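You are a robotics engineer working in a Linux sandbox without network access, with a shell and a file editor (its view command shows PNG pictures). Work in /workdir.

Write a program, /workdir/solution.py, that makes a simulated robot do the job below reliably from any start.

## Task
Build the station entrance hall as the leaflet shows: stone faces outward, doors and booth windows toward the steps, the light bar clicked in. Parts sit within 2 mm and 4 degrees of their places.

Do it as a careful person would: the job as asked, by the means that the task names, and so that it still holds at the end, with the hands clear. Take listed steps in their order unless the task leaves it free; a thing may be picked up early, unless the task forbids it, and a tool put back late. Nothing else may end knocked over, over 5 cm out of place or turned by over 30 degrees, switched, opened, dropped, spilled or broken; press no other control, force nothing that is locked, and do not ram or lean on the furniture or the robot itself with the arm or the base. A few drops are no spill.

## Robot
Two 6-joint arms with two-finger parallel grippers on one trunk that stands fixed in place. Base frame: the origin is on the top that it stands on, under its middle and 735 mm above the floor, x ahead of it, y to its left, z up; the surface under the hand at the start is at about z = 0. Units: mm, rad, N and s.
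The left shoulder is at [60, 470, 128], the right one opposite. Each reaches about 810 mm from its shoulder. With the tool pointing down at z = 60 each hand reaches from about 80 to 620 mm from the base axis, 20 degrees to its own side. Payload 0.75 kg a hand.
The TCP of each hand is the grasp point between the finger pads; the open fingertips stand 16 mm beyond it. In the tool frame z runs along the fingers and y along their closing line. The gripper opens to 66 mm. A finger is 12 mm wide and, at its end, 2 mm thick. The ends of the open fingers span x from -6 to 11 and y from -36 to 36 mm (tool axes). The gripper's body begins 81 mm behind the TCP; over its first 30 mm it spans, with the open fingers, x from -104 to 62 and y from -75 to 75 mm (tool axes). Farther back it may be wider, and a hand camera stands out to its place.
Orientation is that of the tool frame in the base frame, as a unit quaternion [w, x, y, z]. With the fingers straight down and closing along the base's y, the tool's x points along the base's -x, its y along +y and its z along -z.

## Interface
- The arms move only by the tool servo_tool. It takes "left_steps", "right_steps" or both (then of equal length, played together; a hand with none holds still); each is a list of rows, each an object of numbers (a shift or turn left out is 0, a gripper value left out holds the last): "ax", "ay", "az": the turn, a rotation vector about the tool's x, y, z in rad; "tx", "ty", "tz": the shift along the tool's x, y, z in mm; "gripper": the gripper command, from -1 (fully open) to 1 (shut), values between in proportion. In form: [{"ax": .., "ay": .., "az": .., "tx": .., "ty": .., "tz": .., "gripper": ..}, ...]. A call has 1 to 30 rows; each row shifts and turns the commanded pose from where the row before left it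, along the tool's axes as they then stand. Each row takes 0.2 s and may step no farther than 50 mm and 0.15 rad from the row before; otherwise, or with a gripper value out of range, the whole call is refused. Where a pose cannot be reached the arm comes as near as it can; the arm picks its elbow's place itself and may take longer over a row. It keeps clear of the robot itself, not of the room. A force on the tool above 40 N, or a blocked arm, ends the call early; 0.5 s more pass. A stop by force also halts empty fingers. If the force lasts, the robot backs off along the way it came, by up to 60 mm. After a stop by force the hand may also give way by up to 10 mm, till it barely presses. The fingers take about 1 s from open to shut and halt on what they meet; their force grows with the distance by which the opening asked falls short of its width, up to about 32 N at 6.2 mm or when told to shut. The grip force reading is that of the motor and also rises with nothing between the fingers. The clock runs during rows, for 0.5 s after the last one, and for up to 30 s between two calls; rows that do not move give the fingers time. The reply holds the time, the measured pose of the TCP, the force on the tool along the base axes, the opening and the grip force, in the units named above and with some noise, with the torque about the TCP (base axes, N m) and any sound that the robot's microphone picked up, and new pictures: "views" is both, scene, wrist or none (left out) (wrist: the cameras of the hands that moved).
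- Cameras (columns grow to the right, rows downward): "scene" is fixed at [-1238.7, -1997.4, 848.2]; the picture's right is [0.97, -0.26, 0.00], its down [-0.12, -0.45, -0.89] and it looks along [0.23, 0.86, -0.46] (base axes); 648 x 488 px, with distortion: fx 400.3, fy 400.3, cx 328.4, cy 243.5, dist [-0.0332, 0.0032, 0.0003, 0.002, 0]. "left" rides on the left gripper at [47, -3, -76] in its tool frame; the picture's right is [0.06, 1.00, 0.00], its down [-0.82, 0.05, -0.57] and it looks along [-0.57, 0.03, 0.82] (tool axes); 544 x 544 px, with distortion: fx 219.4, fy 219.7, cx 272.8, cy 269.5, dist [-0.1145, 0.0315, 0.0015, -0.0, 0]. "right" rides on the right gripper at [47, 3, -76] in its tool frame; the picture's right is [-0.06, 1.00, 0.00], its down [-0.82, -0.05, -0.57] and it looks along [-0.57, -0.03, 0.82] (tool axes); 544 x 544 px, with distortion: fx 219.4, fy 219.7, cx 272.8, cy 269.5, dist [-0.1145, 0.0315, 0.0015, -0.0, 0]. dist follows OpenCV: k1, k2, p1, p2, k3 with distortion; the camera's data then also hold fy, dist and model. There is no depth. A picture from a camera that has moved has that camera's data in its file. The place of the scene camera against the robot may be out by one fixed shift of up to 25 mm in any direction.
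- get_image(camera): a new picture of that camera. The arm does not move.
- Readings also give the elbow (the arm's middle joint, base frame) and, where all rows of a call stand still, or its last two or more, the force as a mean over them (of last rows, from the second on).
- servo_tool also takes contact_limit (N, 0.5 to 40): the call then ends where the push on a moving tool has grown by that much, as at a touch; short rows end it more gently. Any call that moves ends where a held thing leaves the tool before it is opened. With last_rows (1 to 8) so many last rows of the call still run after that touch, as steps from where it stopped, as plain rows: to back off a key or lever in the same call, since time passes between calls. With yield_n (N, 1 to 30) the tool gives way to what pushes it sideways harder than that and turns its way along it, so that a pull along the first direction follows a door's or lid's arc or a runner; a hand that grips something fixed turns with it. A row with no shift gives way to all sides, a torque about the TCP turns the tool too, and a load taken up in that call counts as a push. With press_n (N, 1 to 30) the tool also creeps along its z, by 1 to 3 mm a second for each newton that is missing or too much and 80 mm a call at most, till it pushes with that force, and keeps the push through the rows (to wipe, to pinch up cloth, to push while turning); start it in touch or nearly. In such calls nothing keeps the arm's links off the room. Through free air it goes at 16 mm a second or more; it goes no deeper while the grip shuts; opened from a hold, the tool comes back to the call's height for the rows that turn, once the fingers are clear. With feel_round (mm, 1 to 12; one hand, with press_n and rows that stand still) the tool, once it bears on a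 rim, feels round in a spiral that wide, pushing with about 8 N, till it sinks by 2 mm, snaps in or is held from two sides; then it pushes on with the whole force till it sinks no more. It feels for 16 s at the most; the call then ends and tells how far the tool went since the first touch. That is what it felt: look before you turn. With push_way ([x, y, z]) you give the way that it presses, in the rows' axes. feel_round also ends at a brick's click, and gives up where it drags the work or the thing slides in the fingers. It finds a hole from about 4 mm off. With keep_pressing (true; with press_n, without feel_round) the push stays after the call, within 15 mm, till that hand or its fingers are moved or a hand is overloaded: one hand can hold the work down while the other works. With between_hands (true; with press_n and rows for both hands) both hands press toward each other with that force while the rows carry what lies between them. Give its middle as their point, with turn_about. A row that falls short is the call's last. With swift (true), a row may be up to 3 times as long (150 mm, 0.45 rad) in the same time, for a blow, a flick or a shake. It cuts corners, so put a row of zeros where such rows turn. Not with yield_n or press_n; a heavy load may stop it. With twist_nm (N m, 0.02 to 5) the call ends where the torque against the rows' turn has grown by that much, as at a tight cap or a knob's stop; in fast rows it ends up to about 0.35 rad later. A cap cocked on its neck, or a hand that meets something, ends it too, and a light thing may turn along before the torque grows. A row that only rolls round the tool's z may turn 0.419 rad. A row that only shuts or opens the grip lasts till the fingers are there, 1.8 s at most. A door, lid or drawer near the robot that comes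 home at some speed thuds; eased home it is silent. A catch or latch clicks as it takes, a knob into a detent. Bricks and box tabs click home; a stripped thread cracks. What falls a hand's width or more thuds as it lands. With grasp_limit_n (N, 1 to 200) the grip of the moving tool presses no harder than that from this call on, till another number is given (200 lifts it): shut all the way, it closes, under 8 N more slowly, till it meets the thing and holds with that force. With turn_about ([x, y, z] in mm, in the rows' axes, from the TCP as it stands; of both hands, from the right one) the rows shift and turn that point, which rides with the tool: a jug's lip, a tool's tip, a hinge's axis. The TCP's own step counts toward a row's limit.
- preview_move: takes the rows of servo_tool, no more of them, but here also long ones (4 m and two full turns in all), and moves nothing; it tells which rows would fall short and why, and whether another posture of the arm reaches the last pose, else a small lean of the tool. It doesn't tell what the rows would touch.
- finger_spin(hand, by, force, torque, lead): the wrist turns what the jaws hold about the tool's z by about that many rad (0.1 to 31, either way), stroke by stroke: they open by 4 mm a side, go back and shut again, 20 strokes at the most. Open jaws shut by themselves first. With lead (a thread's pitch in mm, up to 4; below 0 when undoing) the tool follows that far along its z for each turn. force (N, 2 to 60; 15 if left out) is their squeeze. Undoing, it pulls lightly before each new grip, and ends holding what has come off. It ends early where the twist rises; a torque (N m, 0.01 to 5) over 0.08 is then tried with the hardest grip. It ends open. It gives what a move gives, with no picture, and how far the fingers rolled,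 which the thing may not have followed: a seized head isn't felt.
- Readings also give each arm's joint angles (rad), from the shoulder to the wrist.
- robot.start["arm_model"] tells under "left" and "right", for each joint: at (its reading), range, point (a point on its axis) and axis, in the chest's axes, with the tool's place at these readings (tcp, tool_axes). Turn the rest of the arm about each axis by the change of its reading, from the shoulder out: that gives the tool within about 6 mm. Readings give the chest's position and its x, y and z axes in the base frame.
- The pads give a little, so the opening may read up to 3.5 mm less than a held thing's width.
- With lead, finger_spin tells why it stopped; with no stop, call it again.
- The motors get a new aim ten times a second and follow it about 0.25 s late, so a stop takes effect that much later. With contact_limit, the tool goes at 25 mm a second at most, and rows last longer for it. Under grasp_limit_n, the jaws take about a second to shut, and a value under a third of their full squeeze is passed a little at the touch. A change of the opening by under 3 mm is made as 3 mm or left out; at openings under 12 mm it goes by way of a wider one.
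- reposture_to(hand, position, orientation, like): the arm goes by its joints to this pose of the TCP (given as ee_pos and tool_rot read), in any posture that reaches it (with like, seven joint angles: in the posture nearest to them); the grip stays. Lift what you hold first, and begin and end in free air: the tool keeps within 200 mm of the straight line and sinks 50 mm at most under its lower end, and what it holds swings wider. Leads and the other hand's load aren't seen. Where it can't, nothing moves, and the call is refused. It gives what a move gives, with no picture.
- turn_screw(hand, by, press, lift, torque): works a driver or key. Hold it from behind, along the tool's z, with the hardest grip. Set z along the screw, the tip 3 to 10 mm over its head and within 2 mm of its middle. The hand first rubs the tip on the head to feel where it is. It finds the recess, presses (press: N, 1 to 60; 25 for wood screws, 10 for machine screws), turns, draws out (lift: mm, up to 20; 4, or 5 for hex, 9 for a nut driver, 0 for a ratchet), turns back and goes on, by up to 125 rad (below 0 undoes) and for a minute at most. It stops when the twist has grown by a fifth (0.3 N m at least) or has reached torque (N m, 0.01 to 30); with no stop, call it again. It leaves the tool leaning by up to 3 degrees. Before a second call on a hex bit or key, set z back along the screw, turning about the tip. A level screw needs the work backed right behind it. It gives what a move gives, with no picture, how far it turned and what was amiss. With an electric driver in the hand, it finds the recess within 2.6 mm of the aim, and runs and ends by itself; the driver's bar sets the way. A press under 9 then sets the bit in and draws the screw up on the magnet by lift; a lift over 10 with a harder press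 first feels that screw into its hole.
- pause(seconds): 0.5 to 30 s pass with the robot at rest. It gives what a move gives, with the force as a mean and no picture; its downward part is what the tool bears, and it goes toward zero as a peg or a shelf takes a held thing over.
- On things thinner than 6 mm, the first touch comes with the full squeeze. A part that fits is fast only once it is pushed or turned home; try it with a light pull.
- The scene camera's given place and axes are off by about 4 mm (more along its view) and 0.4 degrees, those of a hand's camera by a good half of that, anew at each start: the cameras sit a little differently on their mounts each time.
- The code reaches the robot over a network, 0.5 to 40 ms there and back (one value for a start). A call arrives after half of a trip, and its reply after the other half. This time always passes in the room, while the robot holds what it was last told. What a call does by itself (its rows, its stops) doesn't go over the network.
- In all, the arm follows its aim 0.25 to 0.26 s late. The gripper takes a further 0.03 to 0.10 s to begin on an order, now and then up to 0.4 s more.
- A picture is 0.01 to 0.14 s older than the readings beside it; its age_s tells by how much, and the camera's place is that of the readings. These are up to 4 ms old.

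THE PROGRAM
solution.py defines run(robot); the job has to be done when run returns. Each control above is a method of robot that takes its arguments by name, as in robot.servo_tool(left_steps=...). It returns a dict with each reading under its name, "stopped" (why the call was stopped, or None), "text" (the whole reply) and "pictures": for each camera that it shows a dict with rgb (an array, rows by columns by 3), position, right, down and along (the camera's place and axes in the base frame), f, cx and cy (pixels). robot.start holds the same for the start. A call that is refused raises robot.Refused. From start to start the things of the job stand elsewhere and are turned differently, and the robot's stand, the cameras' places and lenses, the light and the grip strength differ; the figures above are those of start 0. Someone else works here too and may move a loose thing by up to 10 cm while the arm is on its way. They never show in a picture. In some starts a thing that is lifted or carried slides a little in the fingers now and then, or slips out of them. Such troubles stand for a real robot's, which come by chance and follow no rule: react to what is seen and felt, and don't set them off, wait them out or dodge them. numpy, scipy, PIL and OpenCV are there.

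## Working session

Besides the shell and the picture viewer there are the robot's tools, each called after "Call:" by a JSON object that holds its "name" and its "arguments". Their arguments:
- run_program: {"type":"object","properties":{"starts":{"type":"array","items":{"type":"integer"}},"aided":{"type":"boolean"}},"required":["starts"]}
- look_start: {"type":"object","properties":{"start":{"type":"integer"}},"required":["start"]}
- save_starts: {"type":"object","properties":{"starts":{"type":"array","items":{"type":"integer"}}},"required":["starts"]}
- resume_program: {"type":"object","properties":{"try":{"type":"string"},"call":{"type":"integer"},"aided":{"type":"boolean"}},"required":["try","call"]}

Start 0 reads:
clock: 0.0
left_ee_pos: [285.1, 46.2, 263.6]
left_tool_rot: [-0.004, 0.004, 1.0, 0.01]
left_contact_force: [0.1, 0.7, 0.0]
left_ft_torque: [0.02, 0.03, -0.06]
left_grip_width: 66.1
left_gripper_force: 0.0
left_joint angles: [1.082, 0.532, 0.0, 0.672, 0.0, 1.958, 1.075]
left_elbow: [155.0, 290.0, 356.1]
right_ee_pos: [425.7, -344.2, 218.4]
right_tool_rot: [-0.008, -0.001, 1.0, -0.004]
right_contact_force: [0.0, 0.2, -0.5]
right_ft_torque: [-0.02, 0.0, 0.0]
right_grip_width: 66.1
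right_gripper_force: 0.1
right_joint angles: [0.333, 0.103, 0.0, 1.475, -0.002, 1.581, 0.33]
right_elbow: [144.9, -441.1, 420.0]
chest position: [-0.1, 0.1, 128.0]
chest axes: [[1.0, 0.0, 0.0], [0.0, 1.0, 0.0], [0.0, 0.0, 1.0]]
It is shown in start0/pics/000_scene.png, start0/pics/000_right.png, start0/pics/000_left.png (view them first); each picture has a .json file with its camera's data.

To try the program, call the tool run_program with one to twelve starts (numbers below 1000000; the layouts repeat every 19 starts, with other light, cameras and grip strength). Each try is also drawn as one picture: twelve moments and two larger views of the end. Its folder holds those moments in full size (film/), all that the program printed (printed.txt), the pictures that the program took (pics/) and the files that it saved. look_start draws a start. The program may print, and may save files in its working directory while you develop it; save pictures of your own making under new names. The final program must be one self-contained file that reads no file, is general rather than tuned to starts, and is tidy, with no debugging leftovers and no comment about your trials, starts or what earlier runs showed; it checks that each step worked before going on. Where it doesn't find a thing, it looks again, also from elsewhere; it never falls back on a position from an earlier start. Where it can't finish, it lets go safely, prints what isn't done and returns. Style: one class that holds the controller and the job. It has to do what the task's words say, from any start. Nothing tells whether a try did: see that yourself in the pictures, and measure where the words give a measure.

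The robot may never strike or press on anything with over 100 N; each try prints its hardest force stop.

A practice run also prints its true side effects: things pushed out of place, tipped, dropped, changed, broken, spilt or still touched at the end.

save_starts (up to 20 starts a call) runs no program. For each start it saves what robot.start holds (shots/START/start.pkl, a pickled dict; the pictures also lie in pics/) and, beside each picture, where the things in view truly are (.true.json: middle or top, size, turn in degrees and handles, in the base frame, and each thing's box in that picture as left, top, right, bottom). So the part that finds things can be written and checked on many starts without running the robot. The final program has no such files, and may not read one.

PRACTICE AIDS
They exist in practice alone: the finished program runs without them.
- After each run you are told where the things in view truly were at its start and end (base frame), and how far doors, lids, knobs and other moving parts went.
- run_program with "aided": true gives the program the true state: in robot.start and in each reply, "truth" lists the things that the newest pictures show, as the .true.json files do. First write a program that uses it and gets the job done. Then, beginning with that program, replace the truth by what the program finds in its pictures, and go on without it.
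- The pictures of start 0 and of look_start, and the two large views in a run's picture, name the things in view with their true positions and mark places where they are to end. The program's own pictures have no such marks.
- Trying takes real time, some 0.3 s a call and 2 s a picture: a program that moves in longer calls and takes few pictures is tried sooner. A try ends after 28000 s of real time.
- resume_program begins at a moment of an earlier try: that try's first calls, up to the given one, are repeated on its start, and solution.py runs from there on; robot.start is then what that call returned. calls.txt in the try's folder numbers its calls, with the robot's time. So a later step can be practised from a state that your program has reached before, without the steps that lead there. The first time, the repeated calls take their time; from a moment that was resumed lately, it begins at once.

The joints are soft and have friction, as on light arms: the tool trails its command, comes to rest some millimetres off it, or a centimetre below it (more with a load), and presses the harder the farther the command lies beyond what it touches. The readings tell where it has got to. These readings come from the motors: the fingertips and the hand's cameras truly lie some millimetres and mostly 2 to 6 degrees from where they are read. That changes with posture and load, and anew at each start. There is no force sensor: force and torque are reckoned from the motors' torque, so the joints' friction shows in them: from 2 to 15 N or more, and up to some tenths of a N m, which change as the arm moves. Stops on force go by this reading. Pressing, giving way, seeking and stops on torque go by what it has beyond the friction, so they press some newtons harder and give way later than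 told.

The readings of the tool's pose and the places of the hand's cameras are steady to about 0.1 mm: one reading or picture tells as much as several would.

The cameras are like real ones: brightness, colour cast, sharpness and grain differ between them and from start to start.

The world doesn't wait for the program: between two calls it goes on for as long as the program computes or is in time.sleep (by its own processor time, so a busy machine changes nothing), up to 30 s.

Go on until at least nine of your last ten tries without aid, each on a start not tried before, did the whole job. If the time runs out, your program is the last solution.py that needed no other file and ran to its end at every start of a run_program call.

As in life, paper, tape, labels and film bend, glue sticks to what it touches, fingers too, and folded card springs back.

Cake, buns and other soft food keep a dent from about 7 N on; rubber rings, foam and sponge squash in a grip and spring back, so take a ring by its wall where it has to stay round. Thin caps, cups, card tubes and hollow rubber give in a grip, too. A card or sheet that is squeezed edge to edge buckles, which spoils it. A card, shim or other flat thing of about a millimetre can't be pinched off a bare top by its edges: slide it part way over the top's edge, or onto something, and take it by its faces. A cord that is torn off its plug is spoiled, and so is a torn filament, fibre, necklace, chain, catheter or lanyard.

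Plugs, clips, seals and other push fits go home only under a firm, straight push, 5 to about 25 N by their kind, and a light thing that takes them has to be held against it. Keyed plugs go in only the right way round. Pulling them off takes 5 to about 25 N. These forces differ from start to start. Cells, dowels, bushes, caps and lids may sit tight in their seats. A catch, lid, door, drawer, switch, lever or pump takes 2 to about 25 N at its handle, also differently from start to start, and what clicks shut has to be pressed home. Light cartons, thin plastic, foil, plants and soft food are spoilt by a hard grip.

```bash
cd /workdir && ls -laR . | head -50 && cat start0/pics/*.json
```

```text
.:
total 16
drwxr-xr-x  4 agent agent 4096 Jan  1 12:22 .
drwxr-xr-x 22 root  root  4096 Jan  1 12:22 ..
drwxr-xr-x  2 agent agent 4096 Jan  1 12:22 pics
drwxr-xr-x  3 agent agent 4096 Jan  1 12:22 start0

./pics:
total 8
drwxr-xr-x 2 agent agent 4096 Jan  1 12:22 .
drwxr-xr-x 4 agent agent 4096 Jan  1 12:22 ..

./start0:
total 12
drwxr-xr-x 3 agent agent 4096 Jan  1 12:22 .
drwxr-xr-x 4 agent agent 4096 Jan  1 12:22 ..
drwxr-xr-x 2 agent agent 4096 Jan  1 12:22 pics

./start0/pics:
total 1236
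drwxr-xr-x 2 agent agent   4096 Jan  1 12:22 .
drwxr-xr-x 3 agent agent   4096 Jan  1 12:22 ..
-rw-r--r-- 1 agent agent    270 Jan  1  1970 000_left.json
-rw-r--r-- 1 agent agent 417669 Jan  1  1970 000_left.png
-rw-r--r-- 1 agent agent    273 Jan  1  1970 000_right.json
-rw-r--r-- 1 agent agent 351713 Jan  1  1970 000_right.png
-rw-r--r-- 1 agent agent    275 Jan  1  1970 000_scene.json
-rw-r--r-- 1 agent agent 472744 Jan  1  1970 000_scene.png
{"position": [237.9, 42.8, 339.6], "right": [-0.0535, 0.9983, 0.0199], "down": [0.8225, 0.0328, 0.5678], "along": [0.5663, 0.0467, -0.8229], "f": 219.4, "cx": 272.8, "cy": 269.5, "fy": 219.7, "dist": [-0.1145, 0.0315, 0.0015, -0.0, 0], "model": "radial", "age_s": 0.026}{"position": [380.5, -340.5, 294.5], "right": [0.0566, 0.9984, -0.008], "down": [0.8263, -0.0424, 0.5617], "along": [0.5605, -0.0384, -0.8273], "f": 219.4, "cx": 272.8, "cy": 269.5, "fy": 219.7, "dist": [-0.1145, 0.0315, 0.0015, -0.0, 0], "model": "radial", "age_s": 0.038}{"position": [-1238.7, -1997.4, 848.2], "right": [0.9656, -0.2601, 0.0], "down": [-0.1203, -0.4468, -0.8865], "along": [0.2306, 0.856, -0.4627], "f": 400.3, "cx": 328.4, "cy": 243.5, "fy": 400.3, "dist": [-0.0332, 0.0032, 0.0003, 0.002, 0], "model": "radial", "age_s": 0.062}
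```

View /workdir/start0/pics/000_scene.png

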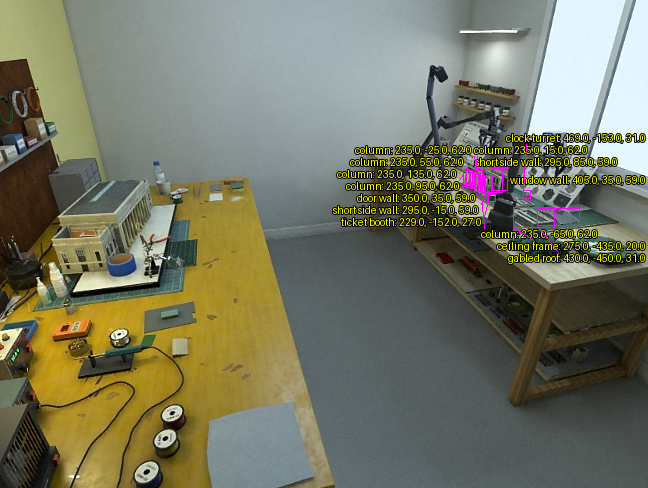

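View /workdir/start0/pics/000_right.png

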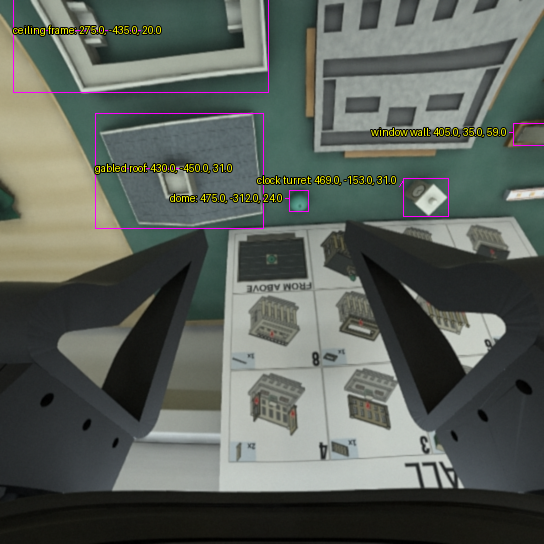

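View /workdir/start0/pics/000_left.png

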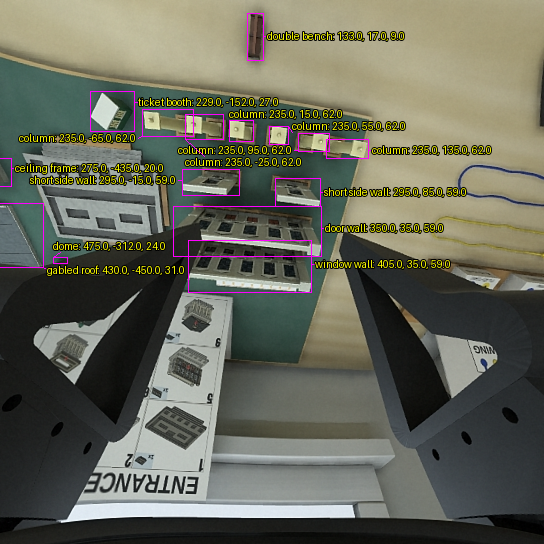

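Call:
{"name": "save_starts", "arguments": {"starts": [0,1,2,3,4,5,6,7,8,9,10,11,12,13,14,15,16,17,18]}}

```text
shots/0: start.pkl, pics/000_scene.true.json, pics/000_right.true.json, pics/000_left.true.json
shots/1: start.pkl, pics/000_scene.true.json, pics/000_right.true.json, pics/000_left.true.json
shots/2: start.pkl, pics/000_scene.true.json, pics/000_right.true.json, pics/000_left.true.json
shots/3: start.pkl, pics/000_scene.true.json, pics/000_right.true.json, pics/000_left.true.json
shots/4: start.pkl, pics/000_scene.true.json, pics/000_right.true.json, pics/000_left.true.json
shots/5: start.pkl, pics/000_scene.true.json, pics/000_right.true.json, pics/000_left.true.json
shots/6: start.pkl, pics/000_scene.true.json, pics/000_right.true.json, pics/000_left.true.json
shots/7: start.pkl, pics/000_scene.true.json, pics/000_right.true.json, pics/000_left.true.json
shots/8: start.pkl, pics/000_scene.true.json, pics/000_right.true.json, pics/000_left.true.json
shots/9: start.pkl, pics/000_scene.true.json, pics/000_right.true.json, pics/000_left.true.json
shots/10: start.pkl, pics/000_scene.true.json, pics/000_right.true.json, pics/000_left.true.json
shots/11: start.pkl, pics/000_scene.true.json, pics/000_right.true.json, pics/000_left.true.json
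shots/12: start.pkl, pics/000_scene.true.json, pics/000_right.true.json, pics/000_left.true.json
shots/13: start.pkl, pics/000_scene.true.json, pics/000_right.true.json, pics/000_left.true.json
shots/14: start.pkl, pics/000_scene.true.json, pics/000_right.true.json, pics/000_left.true.json
shots/15: start.pkl, pics/000_scene.true.json, pics/000_right.true.json, pics/000_left.true.json
shots/16: start.pkl, pics/000_scene.true.json, pics/000_right.true.json, pics/000_left.true.json
shots/17: start.pkl, pics/000_scene.true.json, pics/000_right.true.json, pics/000_left.true.json
shots/18: start.pkl, pics/000_scene.true.json, pics/000_right.true.json, pics/000_left.true.json
```

```bash
cd /workdir && python3 -c "
import sys, numpy, scipy, cv2, PIL
print(sys.version, numpy.__version__, scipy.__version__, cv2.__version__, PIL.__version__)"; nproc; free -g; pip list 2>/dev/null | head -50; which gcc g++ cc
```

```text
3.13.15 (main, Aug  5 2026, 12:25:43) [GCC 15.3.0] 2.3.5 1.16.1 4.12.0 12.3.0
2
               total        used        free      shared  buff/cache   available
Mem:               3           0           3           0           0           3
Swap:              0           0           0which: no gcc in (/usr/local/sbin:/usr/local/bin:/usr/sbin:/usr/bin:/sbin:/bin)
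which: no g++ in (/usr/local/sbin:/usr/local/bin:/usr/sbin:/usr/bin:/sbin:/bin)
which: no cc in (/usr/local/sbin:/usr/local/bin:/usr/sbin:/usr/bin:/sbin:/bin)
```

```bash
cd /workdir && ls -la shots/0 shots/0/pics && cat shots/0/pics/000_right.true.json && echo && cat shots/0/pics/000_left.true.json && echo && cat shots/0/pics/000_scene.true.json && python3 -c "
import pickle
s=pickle.load(open('shots/0/start.pkl','rb'))
for k,v in s.items():
    if k=='pictures':
        for c,p in v.items():
            print(c,{a:(b if a!='rgb' else b.shape) for a,b in p.items()})
    else: print(k,':',v)
"
```

```text
shots/0:
total 2680
drwxr-xr-x  3 agent agent    4096 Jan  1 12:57 .
drwxr-xr-x 21 agent agent    4096 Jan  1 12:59 ..
drwxr-xr-x  2 agent agent    4096 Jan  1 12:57 pics
-rw-r--r--  1 agent agent 2729298 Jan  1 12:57 start.pkl

shots/0/pics:
total 1256
drwxr-xr-x 2 agent agent   4096 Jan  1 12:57 .
drwxr-xr-x 3 agent agent   4096 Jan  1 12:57 ..
-rw-r--r-- 1 agent agent    270 Jan  1  1970 000_left.json
-rw-r--r-- 1 agent agent 413057 Jan  1  1970 000_left.png
-rw-r--r-- 1 agent agent   2641 Jan  1  1970 000_left.true.json
-rw-r--r-- 1 agent agent    273 Jan  1  1970 000_right.json
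-rw-r--r-- 1 agent agent 356158 Jan  1  1970 000_right.png
-rw-r--r-- 1 agent agent   2358 Jan  1  1970 000_right.true.json
-rw-r--r-- 1 agent agent    275 Jan  1  1970 000_scene.json
-rw-r--r-- 1 agent agent 482413 Jan  1  1970 000_scene.png
-rw-r--r-- 1 agent agent   2622 Jan  1  1970 000_scene.true.json
{"time_s": 0.0, "things": [{"name": "window wall", "centre": [405.0, 35.0, 59.0], "size": [174.0, 14.0, 100.0], "yaw": -90.0, "tilt": 0, "foot_top_z": [9.0, 109.0], "box": [513, 123, 552, 145]}, {"name": "door wall", "centre": [350.0, 35.0, 59.0], "size": [174.0, 14.0, 100.0], "yaw": -90.0, "tilt": 0, "foot_top_z": [9.0, 109.0]}, {"name": "short side wall", "centre": [295.0, 85.0, 59.0], "size": [46.0, 12.0, 100.0], "yaw": -90.0, "tilt": 0, "foot_top_z": [9.0, 109.0]}, {"name": "double bench", "centre": [133.0, 17.0, 9.0], "size": [36.0, 14.0, 17.0], "yaw": 179.0, "tilt": 0, "foot_top_z": [0.0, 17.0]}, {"name": "short side wall", "centre": [295.0, -15.0, 59.0], "size": [46.0, 12.0, 100.0], "yaw": -90.0, "tilt": 0, "foot_top_z": [9.0, 109.0]}, {"name": "ticket booth", "centre": [229.0, -152.0, 27.0], "size": [32.0, 20.0, 36.0], "yaw": 142.0, "tilt": 0, "foot_top_z": [9.0, 45.0]}, {"name": "column", "centre": [235.0, 135.0, 62.0], "size": [16.0, 16.0, 106.0], "yaw": -90.0, "tilt": 0, "foot_top_z": [9.0, 115.0]}, {"name": "column", "centre": [235.0, 95.0, 62.0], "size": [16.0, 16.0, 106.0], "yaw": -90.0, "tilt": 0, "foot_top_z": [9.0, 115.0]}, {"name": "column", "centre": [235.0, 55.0, 62.0], "size": [16.0, 16.0, 106.0], "yaw": -90.0, "tilt": 0, "foot_top_z": [9.0, 115.0]}, {"name": "column", "centre": [235.0, 15.0, 62.0], "size": [16.0, 16.0, 106.0], "yaw": -90.0, "tilt": 0, "foot_top_z": [9.0, 115.0]}, {"name": "column", "centre": [235.0, -25.0, 62.0], "size": [16.0, 16.0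, 106.0], "yaw": -90.0, "tilt": 0, "foot_top_z": [9.0, 115.0]}, {"name": "column", "centre": [235.0, -65.0, 62.0], "size": [16.0, 16.0, 106.0], "yaw": -90.0, "tilt": 0, "foot_top_z": [9.0, 115.0]}, {"name": "ceiling frame", "centre": [275.0, -435.0, 20.0], "size": [187.0, 125.0, 22.0], "yaw": -90.0, "tilt": 0, "foot_top_z": [9.0, 31.0], "box": [13, -29, 268, 92]}, {"name": "gabled roof", "centre": [430.0, -450.0, 31.0], "size": [179.0, 117.0, 44.0], "yaw": -90.0, "tilt": 0, "foot_top_z": [9.0, 53.0], "box": [95, 113, 263, 228]}, {"name": "clock turret", "centre": [469.0, -153.0, 31.0], "size": [28.0, 28.0, 44.0], "yaw": 145.0, "tilt": 0, "foot_top_z": [9.0, 53.0], "box": [403, 178, 448, 216]}, {"name": "dome", "centre": [475.0, -312.0, 24.0], "size": [24.0, 24.0, 30.0], "yaw": -90.0, "tilt": 0, "foot_top_z": [9.0, 39.0], "box": [289, 190, 308, 211]}]}
{"time_s": 0.0, "things": [{"name": "window wall", "centre": [405.0, 35.0, 59.0], "size": [174.0, 14.0, 100.0], "yaw": -90.0, "tilt": 0, "foot_top_z": [9.0, 109.0], "box": [188, 240, 311, 292]}, {"name": "door wall", "centre": [350.0, 35.0, 59.0], "size": [174.0, 14.0, 100.0], "yaw": -90.0, "tilt": 0, "foot_top_z": [9.0, 109.0], "box": [173, 206, 321, 256]}, {"name": "short side wall", "centre": [295.0, 85.0, 59.0], "size": [46.0, 12.0, 100.0], "yaw": -90.0, "tilt": 0, "foot_top_z": [9.0, 109.0], "box": [275, 178, 320, 206]}, {"name": "double bench", "centre": [133.0, 17.0, 9.0], "size": [36.0, 14.0, 17.0], "yaw": 179.0, "tilt": 0, "foot_top_z": [0.0, 17.0], "box": [247, 13, 263, 60]}, {"name": "short side wall", "centre": [295.0, -15.0, 59.0], "size": [46.0, 12.0, 100.0], "yaw": -90.0, "tilt": 0, "foot_top_z": [9.0, 109.0], "box": [182, 169, 239, 195]}, {"name": "ticket booth", "centre": [229.0, -152.0, 27.0], "size": [32.0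, 20.0, 36.0], "yaw": 142.0, "tilt": 0, "foot_top_z": [9.0, 45.0], "box": [90, 91, 134, 131]}, {"name": "column", "centre": [235.0, 135.0, 62.0], "size": [16.0, 16.0, 106.0], "yaw": -90.0, "tilt": 0, "foot_top_z": [9.0, 115.0], "box": [326, 139, 368, 158]}, {"name": "column", "centre": [235.0, 95.0, 62.0], "size": [16.0, 16.0, 106.0], "yaw": -90.0, "tilt": 0, "foot_top_z": [9.0, 115.0], "box": [298, 133, 329, 151]}, {"name": "column", "centre": [235.0, 55.0, 62.0], "size": [16.0, 16.0, 106.0], "yaw": -90.0, "tilt": 0, "foot_top_z": [9.0, 115.0], "box": [269, 126, 288, 144]}, {"name": "column", "centre": [235.0, 15.0, 62.0], "size": [16.0, 16.0, 106.0], "yaw": -90.0, "tilt": 0, "foot_top_z": [9.0, 115.0], "box": [229, 120, 253, 141]}, {"name": "column", "centre": [235.0, -25.0, 62.0], "size": [16.0, 16.0, 106.0], "yaw": -90.0, "tilt": 0, "foot_top_z": [9.0, 115.0], "box": [185, 114, 223, 139]}, {"name": "column", "centre": [235.0, -65.0, 62.0], "size": [16.0, 16.0, 106.0], "yaw": -90.0, "tilt": 0, "foot_top_z": [9.0, 115.0], "box": [142, 109, 193, 136]}, {"name": "ceiling frame", "centre": [275.0, -435.0, 20.0], "size": [187.0, 125.0, 22.0], "yaw": -90.0, "tilt": 0, "foot_top_z": [9.0, 31.0], "box": [-4, 158, 11, 186]}, {"name": "gabled roof", "centre": [430.0, -450.0, 31.0], "size": [179.0, 117.0, 44.0], "yaw": -90.0, "tilt": 0, "foot_top_z": [9.0, 53.0], "box": [-3, 203, 43, 267]}, {"name": "clock turret", "centre": [469.0, -153.0, 31.0], "size": [28.0, 28.0, 44.0], "yaw": 145.0, "tilt": 0, "foot_top_z": [9.0, 53.0]}, {"name": "dome", "centre": [475.0, -312.0, 24.0], "size": [24.0, 24.0, 30.0], "yaw": -90.0, "tilt": 0, "foot_top_z": [9.0, 39.0], "box": [53, 257, 67, 263]}]}
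{"time_s": 0.0, "things": [{"name": "window wall", "centre": [405.0, 35.0, 59.0], "size": [174.0, 14.0, 100.0], "yaw": -90.0, "tilt": 0, "foot_top_z": [9.0, 109.0], "box": [491, 168, 507, 190]}, {"name": "door wall", "centre": [350.0, 35.0, 59.0], "size": [174.0, 14.0, 100.0], "yaw": -90.0, "tilt": 0, "foot_top_z": [9.0, 109.0], "box": [482, 169, 502, 192]}, {"name": "short side wall", "centre": [295.0, 85.0, 59.0], "size": [46.0, 12.0, 100.0], "yaw": -90.0, "tilt": 0, "foot_top_z": [9.0, 109.0], "box": [475, 170, 482, 187]}, {"name": "double bench", "centre": [133.0, 17.0, 9.0], "size": [36.0, 14.0, 17.0], "yaw": 179.0, "tilt": 0, "foot_top_z": [0.0, 17.0]}, {"name": "short side wall", "centre": [295.0, -15.0, 59.0], "size": [46.0, 12.0, 100.0], "yaw": -90.0, "tilt": 0, "foot_top_z": [9.0, 109.0], "box": [485, 175, 492, 193]}, {"name": "ticket booth", "centre": [229.0, -152.0, 27.0], "size": [32.0, 20.0, 36.0], "yaw": 142.0, "tilt": 0, "foot_top_z": [9.0, 45.0], "box": [488, 194, 495, 201]}, {"name": "column", "centre": [235.0, 135.0, 62.0], "size": [16.0, 16.0, 106.0], "yaw": -90.0, "tilt": 0, "foot_top_z": [9.0, 115.0], "box": [463, 169, 469, 184]}, {"name": "column", "centre": [235.0, 95.0, 62.0], "size": [16.0, 16.0, 106.0], "yaw": -90.0, "tilt": 0, "foot_top_z": [9.0, 115.0], "box": [466, 170, 472, 187]}, {"name": "column", "centre": [235.0, 55.0, 62.0], "size": [16.0, 16.0, 106.0], "yaw": -90.0, "tilt": 0, "foot_top_z": [9.0, 115.0], "box": [470, 172, 475, 188]}, {"name": "column", "centre": [235.0, 15.0, 62.0], "size": [16.0, 16.0, 106.0], "yaw": -90.0, "tilt": 0, "foot_top_z": [9.0, 115.0], "box": [474, 174, 480, 191]}, {"name": "column", "centre": [235.0, -25.0, 62.0], "size": [16.0, 16.0, 106.0], "yaw": -90.0, "tilt": 0, "foot_top_z": [9.0, 115.0], "box": [478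, 176, 484, 193]}, {"name": "column", "centre": [235.0, -65.0, 62.0], "size": [16.0, 16.0, 106.0], "yaw": -90.0, "tilt": 0, "foot_top_z": [9.0, 115.0], "box": [481, 178, 487, 195]}, {"name": "ceiling frame", "centre": [275.0, -435.0, 20.0], "size": [187.0, 125.0, 22.0], "yaw": -90.0, "tilt": 0, "foot_top_z": [9.0, 31.0], "box": [513, 207, 554, 227]}, {"name": "gabled roof", "centre": [430.0, -450.0, 31.0], "size": [179.0, 117.0, 44.0], "yaw": -90.0, "tilt": 0, "foot_top_z": [9.0, 53.0], "box": [537, 208, 579, 225]}, {"name": "clock turret", "centre": [469.0, -153.0, 31.0], "size": [28.0, 28.0, 44.0], "yaw": 145.0, "tilt": 0, "foot_top_z": [9.0, 53.0], "box": [523, 190, 530, 198]}, {"name": "dome", "centre": [475.0, -312.0, 24.0], "size": [24.0, 24.0, 30.0], "yaw": -90.0, "tilt": 0, "foot_top_z": [9.0, 39.0]}]}stopped : None
text : clock: 0.0
left_ee_pos: [285.1, 46.2, 263.6]
left_tool_rot: [-0.004, 0.004, 1.0, 0.01]
left_contact_force: [0.1, 0.7, 0.0]
left_ft_torque: [0.02, 0.03, -0.06]
left_grip_width: 66.1
left_gripper_force: 0.0
left_joint angles: [1.082, 0.532, 0.0, 0.672, 0.0, 1.958, 1.075]
left_elbow: [155.0, 290.0, 356.1]
right_ee_pos: [425.7, -344.2, 218.4]
right_tool_rot: [-0.008, -0.001, 1.0, -0.004]
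right_contact_force: [0.0, 0.2, -0.5]
right_ft_torque: [-0.02, 0.0, 0.0]
right_grip_width: 66.1
right_gripper_force: 0.1
right_joint angles: [0.333, 0.103, 0.0, 1.475, -0.002, 1.581, 0.33]
right_elbow: [144.9, -441.1, 420.0]
chest position: [-0.1, 0.1, 128.0]
chest axes: [[1.0, 0.0, 0.0], [0.0, 1.0, 0.0], [0.0, 0.0, 1.0]]
clock : 0.0
left_ee_pos : [285.1, 46.2, 263.6]
left_tool_rot : [-0.004, 0.004, 1.0, 0.01]
left_contact_force : [0.1, 0.7, 0.0]
left_ft_torque : [0.02, 0.03, -0.06]
left_grip_width : 66.1
left_gripper_force : 0.0
left_joint angles : [1.082, 0.532, 0.0, 0.672, 0.0, 1.958, 1.075]
left_elbow : [155.0, 290.0, 356.1]
right_ee_pos : [425.7, -344.2, 218.4]
right_tool_rot : [-0.008, -0.001, 1.0, -0.004]
right_contact_force : [0.0, 0.2, -0.5]
right_ft_torque : [-0.02, 0.0, 0.0]
right_grip_width : 66.1
right_gripper_force : 0.1
right_joint angles : [0.333, 0.103, 0.0, 1.475, -0.002, 1.581, 0.33]
right_elbow : [144.9, -441.1, 420.0]
chest position : [-0.1, 0.1, 128.0]
chest axes : [[1.0, 0.0, 0.0], [0.0, 1.0, 0.0], [0.0, 0.0, 1.0]]
scene {'position': array([-1238.7, -1997.4,   848.2]), 'right': array([ 0.9656, -0.2601,  0.    ]), 'down': array([-0.1203, -0.4468, -0.8865]), 'along': array([ 0.2306,  0.856 , -0.4627]), 'f': 400.3, 'cx': 328.4, 'cy': 243.5, 'fy': 400.3, 'dist': array([-0.0332,  0.0032,  0.0003,  0.002 ,  0.    ]), 'model': 'radial', 'age_s': 0.062, 'rgb': (488, 648, 3)}
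right {'position': array([ 380.5, -340.5,  294.5]), 'right': array([ 0.0566,  0.9984, -0.008 ]), 'down': array([ 0.8263, -0.0424,  0.5617]), 'along': array([ 0.5605, -0.0384, -0.8273]), 'f': 219.4, 'cx': 272.8, 'cy': 269.5, 'fy': 219.7, 'dist': array([-0.1145,  0.0315,  0.0015, -0.    ,  0.    ]), 'model': 'radial', 'age_s': 0.038, 'rgb': (544, 544, 3)}
left {'position': array([237.9,  42.8, 339.6]), 'right': array([-0.0535,  0.9983,  0.0199]), 'down': array([0.8225, 0.0328, 0.5678]), 'along': array([ 0.5663,  0.0467, -0.8229]), 'f': 219.4, 'cx': 272.8, 'cy': 269.5, 'fy': 219.7, 'dist': array([-0.1145,  0.0315,  0.0015, -0.    ,  0.    ]), 'model': 'radial', 'age_s': 0.026, 'rgb': (544, 544, 3)}
arm_model : {'left': {'at': [1.08298, 0.53302, 0.0, 0.67248, 0.00017, 1.95756, 1.07477], 'range': [[-3.05433, 3.05433], [-1.81514, 1.22173], [0.0, 0.0], [0.03491, 3.10669], [-3.05433, 3.05433], [-1.8326, 2.19911], [-3.05433, 3.05433]], 'point': [[60.0, 470.0, -48.0], [60.0, 470.0, 0.0], [60.0, 470.0, 0.0], [155.5, 290.0, 228.2], [243.1, 125.0, 299.6], [286.8, 42.5, 335.3], [285.8, 44.5, 230.6]], 'axis': [[0.0, 0.0, -1.0], [0.8833, 0.4687, 0.0], [0.0, 0.0, 0.0], [0.8833, 0.4687, 0.0], [-0.4378, 0.8251, -0.3571], [0.8834, 0.4687, -0.0001], [0.0102, -0.0189, 0.9998]], 'slides': [False, False, False, False, False, False, False], 'tcp': [284.9, 46.3, 135.6], 'tool_axes': [[-0.9999, 0.0073, 0.0095], [0.0074, 0.9998, 0.0189], [-0.0094, 0.0189, -0.9998]]}, 'right': {'at': [0.33283, 0.10385, 0.0, 1.47411, -0.00175, 1.58179, 0.33039], 'range': [[-3.05433, 3.05433], [-1.81514, 1.22173], [0.0, 0.0], [0.03491, 3.10669], [-3.05433, 3.05433], [-1.8326, 2.19911], [-3.05433, 3.05433]], 'point': [[60.0, -470.0, -48.0], [60.0, -470.0, 0.0], [60.0, -470.0, 0.0], [145.4, -440.5, 292.3], [334.4, -375.2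, 290.8], [428.9, -342.5, 290.1], [427.1, -343.3, 185.4]], 'axis': [[0.0, 0.0, 1.0], [-0.3267, 0.9451, 0.0], [0.0, 0.0, 0.0], [-0.3267, 0.9451, 0.0], [0.9451, 0.3266, -0.0071], [-0.3267, 0.9451, -0.0017], [-0.0166, -0.0076, -0.9998]], 'slides': [False, False, False, False, False, False, False], 'tcp': [425.6, -344.0, 90.4], 'tool_axes': [[-0.9999, -0.0015, 0.0159], [-0.0017, 1.0, -0.0076], [-0.0158, -0.0076, -0.9998]]}}
```

Call:
{"name": "look_start", "arguments": {"start": 1}}

```text
clock: 0.0
left_ee_pos: [347.9, 55.1, 216.0]
left_tool_rot: [-0.007, 0.003, 1.0, 0.009]
left_contact_force: [-1.1, 0.8, -0.4]
left_ft_torque: [0.01, -0.02, -0.01]
left_grip_width: 66.1
left_gripper_force: 0.0
left_joint angles: [0.963, 0.602, 0.0, 0.719, 0.002, 1.845, 0.956]
left_elbow: [185.1, 290.1, 342.0]
right_ee_pos: [308.7, -282.4, 294.1]
right_tool_rot: [-0.007, -0.002, 1.0, -0.005]
right_contact_force: [-0.4, 0.3, -0.5]
right_ft_torque: [0.01, -0.01, 0.02]
right_grip_width: 66.1
right_gripper_force: 0.1
right_joint angles: [0.646, -0.127, 0.0, 1.494, 0.0, 1.792, 0.642]
right_elbow: [77.2, -457.0, 433.0]
chest position: [0.2, -0.1, 127.9]
chest axes: [[1.0, 0.0004, 0.0], [-0.0004, 1.0, 0.0], [0.0, 0.0, 1.0]]
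pictures: runs/002_start1/pics/000_scene.png, runs/002_start1/pics/000_right.png, runs/002_start1/pics/000_left.png
```

```bash
cd /workdir && mkdir -p tmp && cat > tmp/mont.py <<'E'
import sys, cv2, numpy as np
def montage(files, out, cols=3, scale=1.0, rot=False):
    ims=[cv2.imread(f) for f in files]
    if rot: ims=[cv2.rotate(i,cv2.ROTATE_180) for i in ims]
    h=max(i.shape[0] for i in ims); w=max(i.shape[1] for i in ims)
    rows=(len(ims)+cols-1)//cols
    M=np.zeros((rows*h,cols*w,3),np.uint8)
    for k,i in enumerate(ims):
        r,c=divmod(k,cols); M[r*h:r*h+i.shape[0],c*w:c*w+i.shape[1]]=i
        cv2.putText(M,'/'.join(files[k].split('/')[-3:])[-34:],(c*w+4,r*h+h-8),0,0.55,(0,255,255),1)
    if scale!=1: M=cv2.resize(M,None,fx=scale,fy=scale,interpolation=cv2.INTER_AREA if scale<1 else cv2.INTER_CUBIC)
    cv2.imwrite(out,M)
if __name__=='__main__':
    montage(sys.argv[4:],sys.argv[1],int(sys.argv[2]),float(sys.argv[3]))
E
python3 tmp/mont.py tmp/m.png 4 0.85 shots/{1,2,3,4,5,6}/pics/000_{right,left}.png
python3 - <<'E'
import json
for s in range(19):
    th={}
    L=[]
    for c in ['scene','left','right']:
        for t in json.load(open(f'shots/{s}/pics/000_{c}.true.json'))['things']:
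            k=(t['name'],tuple(t['centre']),t['yaw'],t['tilt'])
            if k not in L: L.append(k)
    print(s, '; '.join(f"{n[:6]} {c[0]:.0f},{c[1]:.0f},{c[2]:.0f} y{y:.0f}"+(f" t{t}" if t else '') for n,c,y,t in L))
E
```

```text
0 window 405,35,59 y-90; door w 350,35,59 y-90; short  295,85,59 y-90; double 133,17,9 y179; short  295,-15,59 y-90; ticket 229,-152,27 y142; column 235,135,62 y-90; column 235,95,62 y-90; column 235,55,62 y-90; column 235,15,62 y-90; column 235,-25,62 y-90; column 235,-65,62 y-90; ceilin 275,-435,20 y-90; gabled 430,-450,31 y-90; clock  469,-153,31 y145; dome 475,-312,24 y-90
1 window 405,35,59 y-90; door w 350,35,59 y-90; short  295,85,59 y-90; double 451,42,18 y-148; short  295,-15,59 y-90; double 221,-244,18 y-32; ticket 132,-203,18 y57; column 235,135,62 y-90; column 235,95,62 y-90; column 235,55,62 y-90; column 235,15,62 y-90; column 235,-25,62 y-90; column 235,-65,62 y-90; ceilin 283,-474,20 y93; gabled 474,-539,31 y-40; clock  312,-70,31 y-68
2 window 405,35,59 y-90; door w 350,35,59 y-90; short  295,85,59 y-90; double 183,-33,15 y-16 t24; short  295,-15,59 y-90; double 140,-228,9 y58; ticket 55,-101,18 y-177; column 235,135,62 y-90; column 235,95,62 y-90; column 235,55,62 y-90; column 235,15,62 y-90; column 235,-25,62 y-90; column 235,-65,62 y-90; ceilin 268,-415,20 y77; gabled 430,-450,31 y-90; clock  467,52,31 y-75
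3 window 405,35,59 y-90; door w 350,35,59 y-90; short  295,85,59 y-90; double 152,-70,9 y110; short  295,-15,59 y-90; double 218,-293,18 y-105; ticket 247,-118,27 y96; column 235,135,62 y-90; column 235,95,62 y-90; column 235,55,62 y-90; column 235,15,62 y-90; column 235,-25,62 y-90; column 235,-65,62 y-90; ceilin 274,-512,20 y-88; gabled 431,-429,31 y-96; clock  150,-149,13 y-178 t87
4 window 405,35,59 y-90; door w 350,35,59 y-90; short  295,85,59 y-90; double 203,-104,18 y-15; short  295,-15,59 y-90; double 101,-236,9 y109; ticket 194,2,27 y107; column 235,135,62 y-90; column 235,95,62 y-90; column 235,55,62 y-90; column 235,15,62 y-90; column 235,-25,62 y-90; column 235,-65,62 y-90; ceilin 259,-412,20 y104; gabled 430,-450,31 y-90; clock  475,-82,31 y-90
5 window 405,35,59 y-90; door w 350,35,59 y-90; short  295,85,59 y-90; double 234,-189,18 y-17; short  295,-15,59 y-90; ticket 135,-196,18 y55; column 235,135,62 y-90; column 235,95,62 y-90; column 235,55,62 y-90; column 235,15,62 y-90; column 235,-25,62 y-90; column 235,-65,62 y-90; ceilin 275,-435,20 y-90; gabled 430,-450,31 y-90; clock  460,-40,31 y-108; dome 177,-377,19 y14 t29
6 window 405,35,59 y-90; door w 350,35,59 y-90; short  295,85,59 y-90; double 192,-39,18 y-38; short  295,-15,59 y-90; double 128,-246,9 y111; ticket 132,-129,18 y-55; column 235,135,62 y-90; column 235,95,62 y-90; column 235,55,62 y-90; column 235,15,62 y-90; column 235,-25,62 y-90; column 235,-65,62 y-90; ceilin 275,-435,20 y-90; gabled 414,-446,31 y-90; clock  454,111,31 y90
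7 window 405,35,59 y-90; door w 350,35,59 y-90; short  295,85,59 y-90; double 194,69,18 y83; short  295,-15,59 y-90; ticket 194,-198,27 y-55; column 235,135,62 y-90; column 235,95,62 y-90; column 235,55,62 y-90; column 235,15,62 y-90; column 235,-25,62 y-90; column 235,-65,62 y-90; ceilin 270,-517,20 y-88; gabled 430,-450,31 y-90; clock  475,-82,31 y-90; light  458,-200,13 y-90
8 window 405,35,59 y-90; door w 350,35,59 y-90; short  295,85,59 y-90; double 164,-172,7 y114 t96; short  295,-15,59 y-90; double 138,-361,9 y-14; ticket 107,-132,18 y67; column 235,135,62 y-90; column 235,95,62 y-90; column 235,55,62 y-90; column 235,15,62 y-90; column 235,-25,62 y-90; column 235,-65,62 y-90; ceilin 275,-435,20 y-90; gabled 430,-450,31 y-90; clock  165,16,13 y11 t87
9 window 405,35,59 y-90; door w 350,35,59 y-90; short  295,85,59 y-90; double 196,52,18 y21; short  295,-15,59 y-90; double 110,-238,9 y-152; ticket 159,-10,16 y-165 t88; column 235,135,62 y-90; column 235,95,62 y-90; column 235,55,62 y-90; column 235,15,62 y-90; column 235,-25,62 y-90; column 235,-65,62 y-90; ceilin 275,-435,20 y-90; gabled 457,-493,31 y2; clock  467,-29,31 y-60
10 window 405,35,59 y-90; door w 350,35,59 y-90; short  295,85,59 y-90; double 151,-40,9 y2; short  295,-15,59 y-90; double 115,-336,9 y-47; ticket 117,28,18 y-178; column 235,135,62 y-90; column 235,95,62 y-90; column 235,55,62 y-90; column 235,15,62 y-90; column 235,-25,62 y-90; column 235,-65,62 y-90; ceilin 275,-435,20 y-90; gabled 430,-450,31 y-90; clock  474,-186,31 y-12
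11 window 405,35,59 y-90; door w 350,35,59 y-90; short  295,85,59 y-90; short  295,-15,59 y-90; double 50,-244,9 y-114; ticket 150,-131,18 y122; column 235,135,62 y-90; column 235,95,62 y-90; column 235,55,62 y-90; column 235,15,62 y-90; column 235,-25,62 y-90; column 235,-65,62 y-90; ceilin 275,-435,20 y-90; gabled 430,-450,31 y-90; clock  475,-50,31 y176; dome 449,-331,24 y57
12 window 405,35,59 y-90; door w 350,35,59 y-90; short  295,85,59 y-90; double 283,176,18 y7; short  295,-15,59 y-90; double 418,-356,18 y-171; ticket 199,-63,27 y-76; column 235,135,62 y-90; column 235,95,62 y-90; column 235,55,62 y-90; column 235,15,62 y-90; column 235,-25,62 y-90; column 235,-65,62 y-90; ceilin 275,-435,20 y-90; gabled 477,-533,31 y160; clock  397,160,31 y3
13 window 405,-65,59 y-90; door w 350,-65,59 y-90; short  295,-15,59 y-90; double 153,-215,9 y120; short  295,-115,59 y-90; double 178,-330,14 y50 t20; ticket 161,-280,18 y-56; column 235,35,62 y-90; column 235,-5,62 y-90; column 235,-45,62 y-90; column 235,-85,62 y-90; column 235,-125,62 y-90; column 235,-165,62 y-90; ceilin 275,-535,20 y-90; gabled 430,-550,31 y-90; clock  313,122,22 y66
14 window 405,-65,59 y-90; door w 350,-65,59 y-90; short  295,-15,59 y-90; double 102,34,9 y-33; short  295,-115,59 y-90; double 385,-430,18 y-19; ticket 162,-306,18 y-130; column 235,35,62 y-90; column 235,-5,62 y-90; column 235,-45,62 y-90; column 235,-85,62 y-90; column 235,-125,62 y-90; column 235,-165,62 y-90; ceilin 275,-535,20 y-90; gabled 428,-578,31 y94; clock  322,106,13 y81 t87
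15 window 405,-65,59 y-90; door w 350,-65,59 y-90; short  295,-15,59 y-90; short  295,-115,59 y-90; ticket 146,-249,18 y-76; column 235,35,62 y-90; column 235,-5,62 y-90; column 235,-45,62 y-90; column 235,-85,62 y-90; column 235,-125,62 y-90; column 235,-165,62 y-90; ceilin 247,-516,20 y-107; gabled 430,-550,31 y-90; clock  444,-112,31 y25; dome 475,-412,24 y-90; light  458,-300,13 y-90
16 window 405,35,59 y-90; door w 350,35,59 y-90; short  295,85,59 y-90; short  295,-15,59 y-90; double 181,-413,15 y0 t23; ticket 129,-177,18 y51; column 235,135,62 y-90; column 235,95,62 y-90; column 235,55,62 y-90; column 235,15,62 y-90; column 235,-25,62 y-90; column 235,-65,62 y-90; ceilin 275,-435,20 y-90; gabled 430,-450,31 y-90; clock  285,-72,31 y-81; dome 440,-332,24 y-14
17 window 405,35,59 y-90; door w 350,35,59 y-90; short  295,85,59 y-90; double 111,-97,9 y179; short  295,-15,59 y-90; ticket 448,41,27 y-40; column 235,135,62 y-90; column 235,95,62 y-90; column 235,55,62 y-90; column 235,15,62 y-90; column 235,-25,62 y-90; column 235,-65,62 y-90; ceilin 275,-435,20 y-90; gabled 456,-531,31 y155; clock  366,173,31 y158; dome 231,-314,24 y-10
18 window 405,35,59 y-90; door w 350,35,59 y-90; short  295,85,59 y-90; double 166,-71,9 y-88; short  295,-15,59 y-90; double 97,-328,9 y103; ticket 105,-74,18 y-54; column 235,135,62 y-90; column 235,95,62 y-90; column 235,55,62 y-90; column 235,15,62 y-90; column 235,-25,62 y-90; column 235,-65,62 y-90; ceilin 275,-435,20 y-90; gabled 430,-450,31 y-90; clock  459,-76,31 y-180
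```

View /workdir/tmp/m.png

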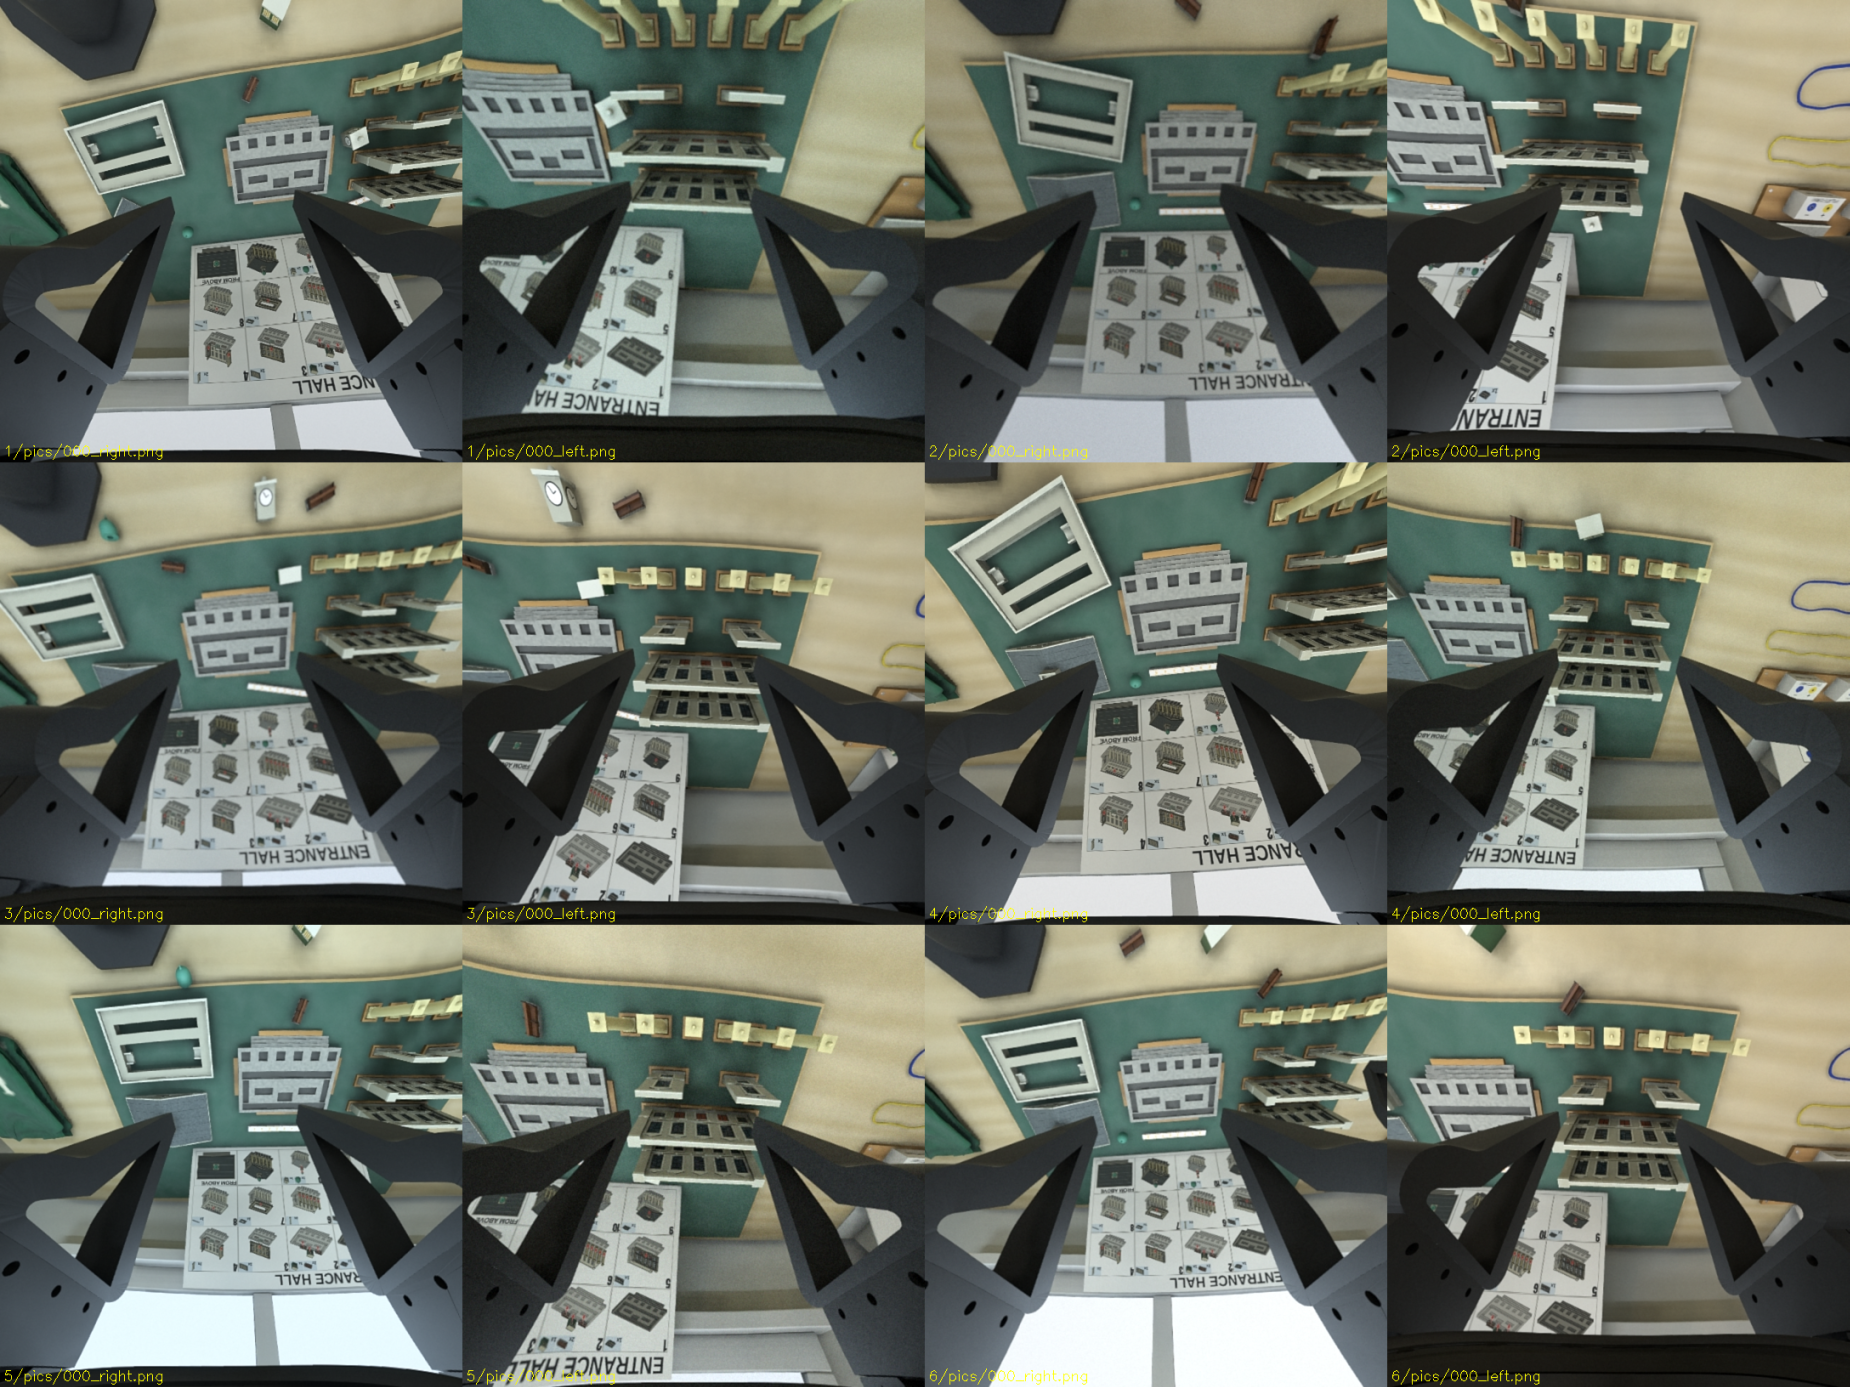

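```bash
cd /workdir && python3 tmp/mont.py tmp/m.png 4 0.85 shots/{7,8,9,10,11,12,13,14,15,16,17,18}/pics/000_right.png
```

```text
(no output)
```

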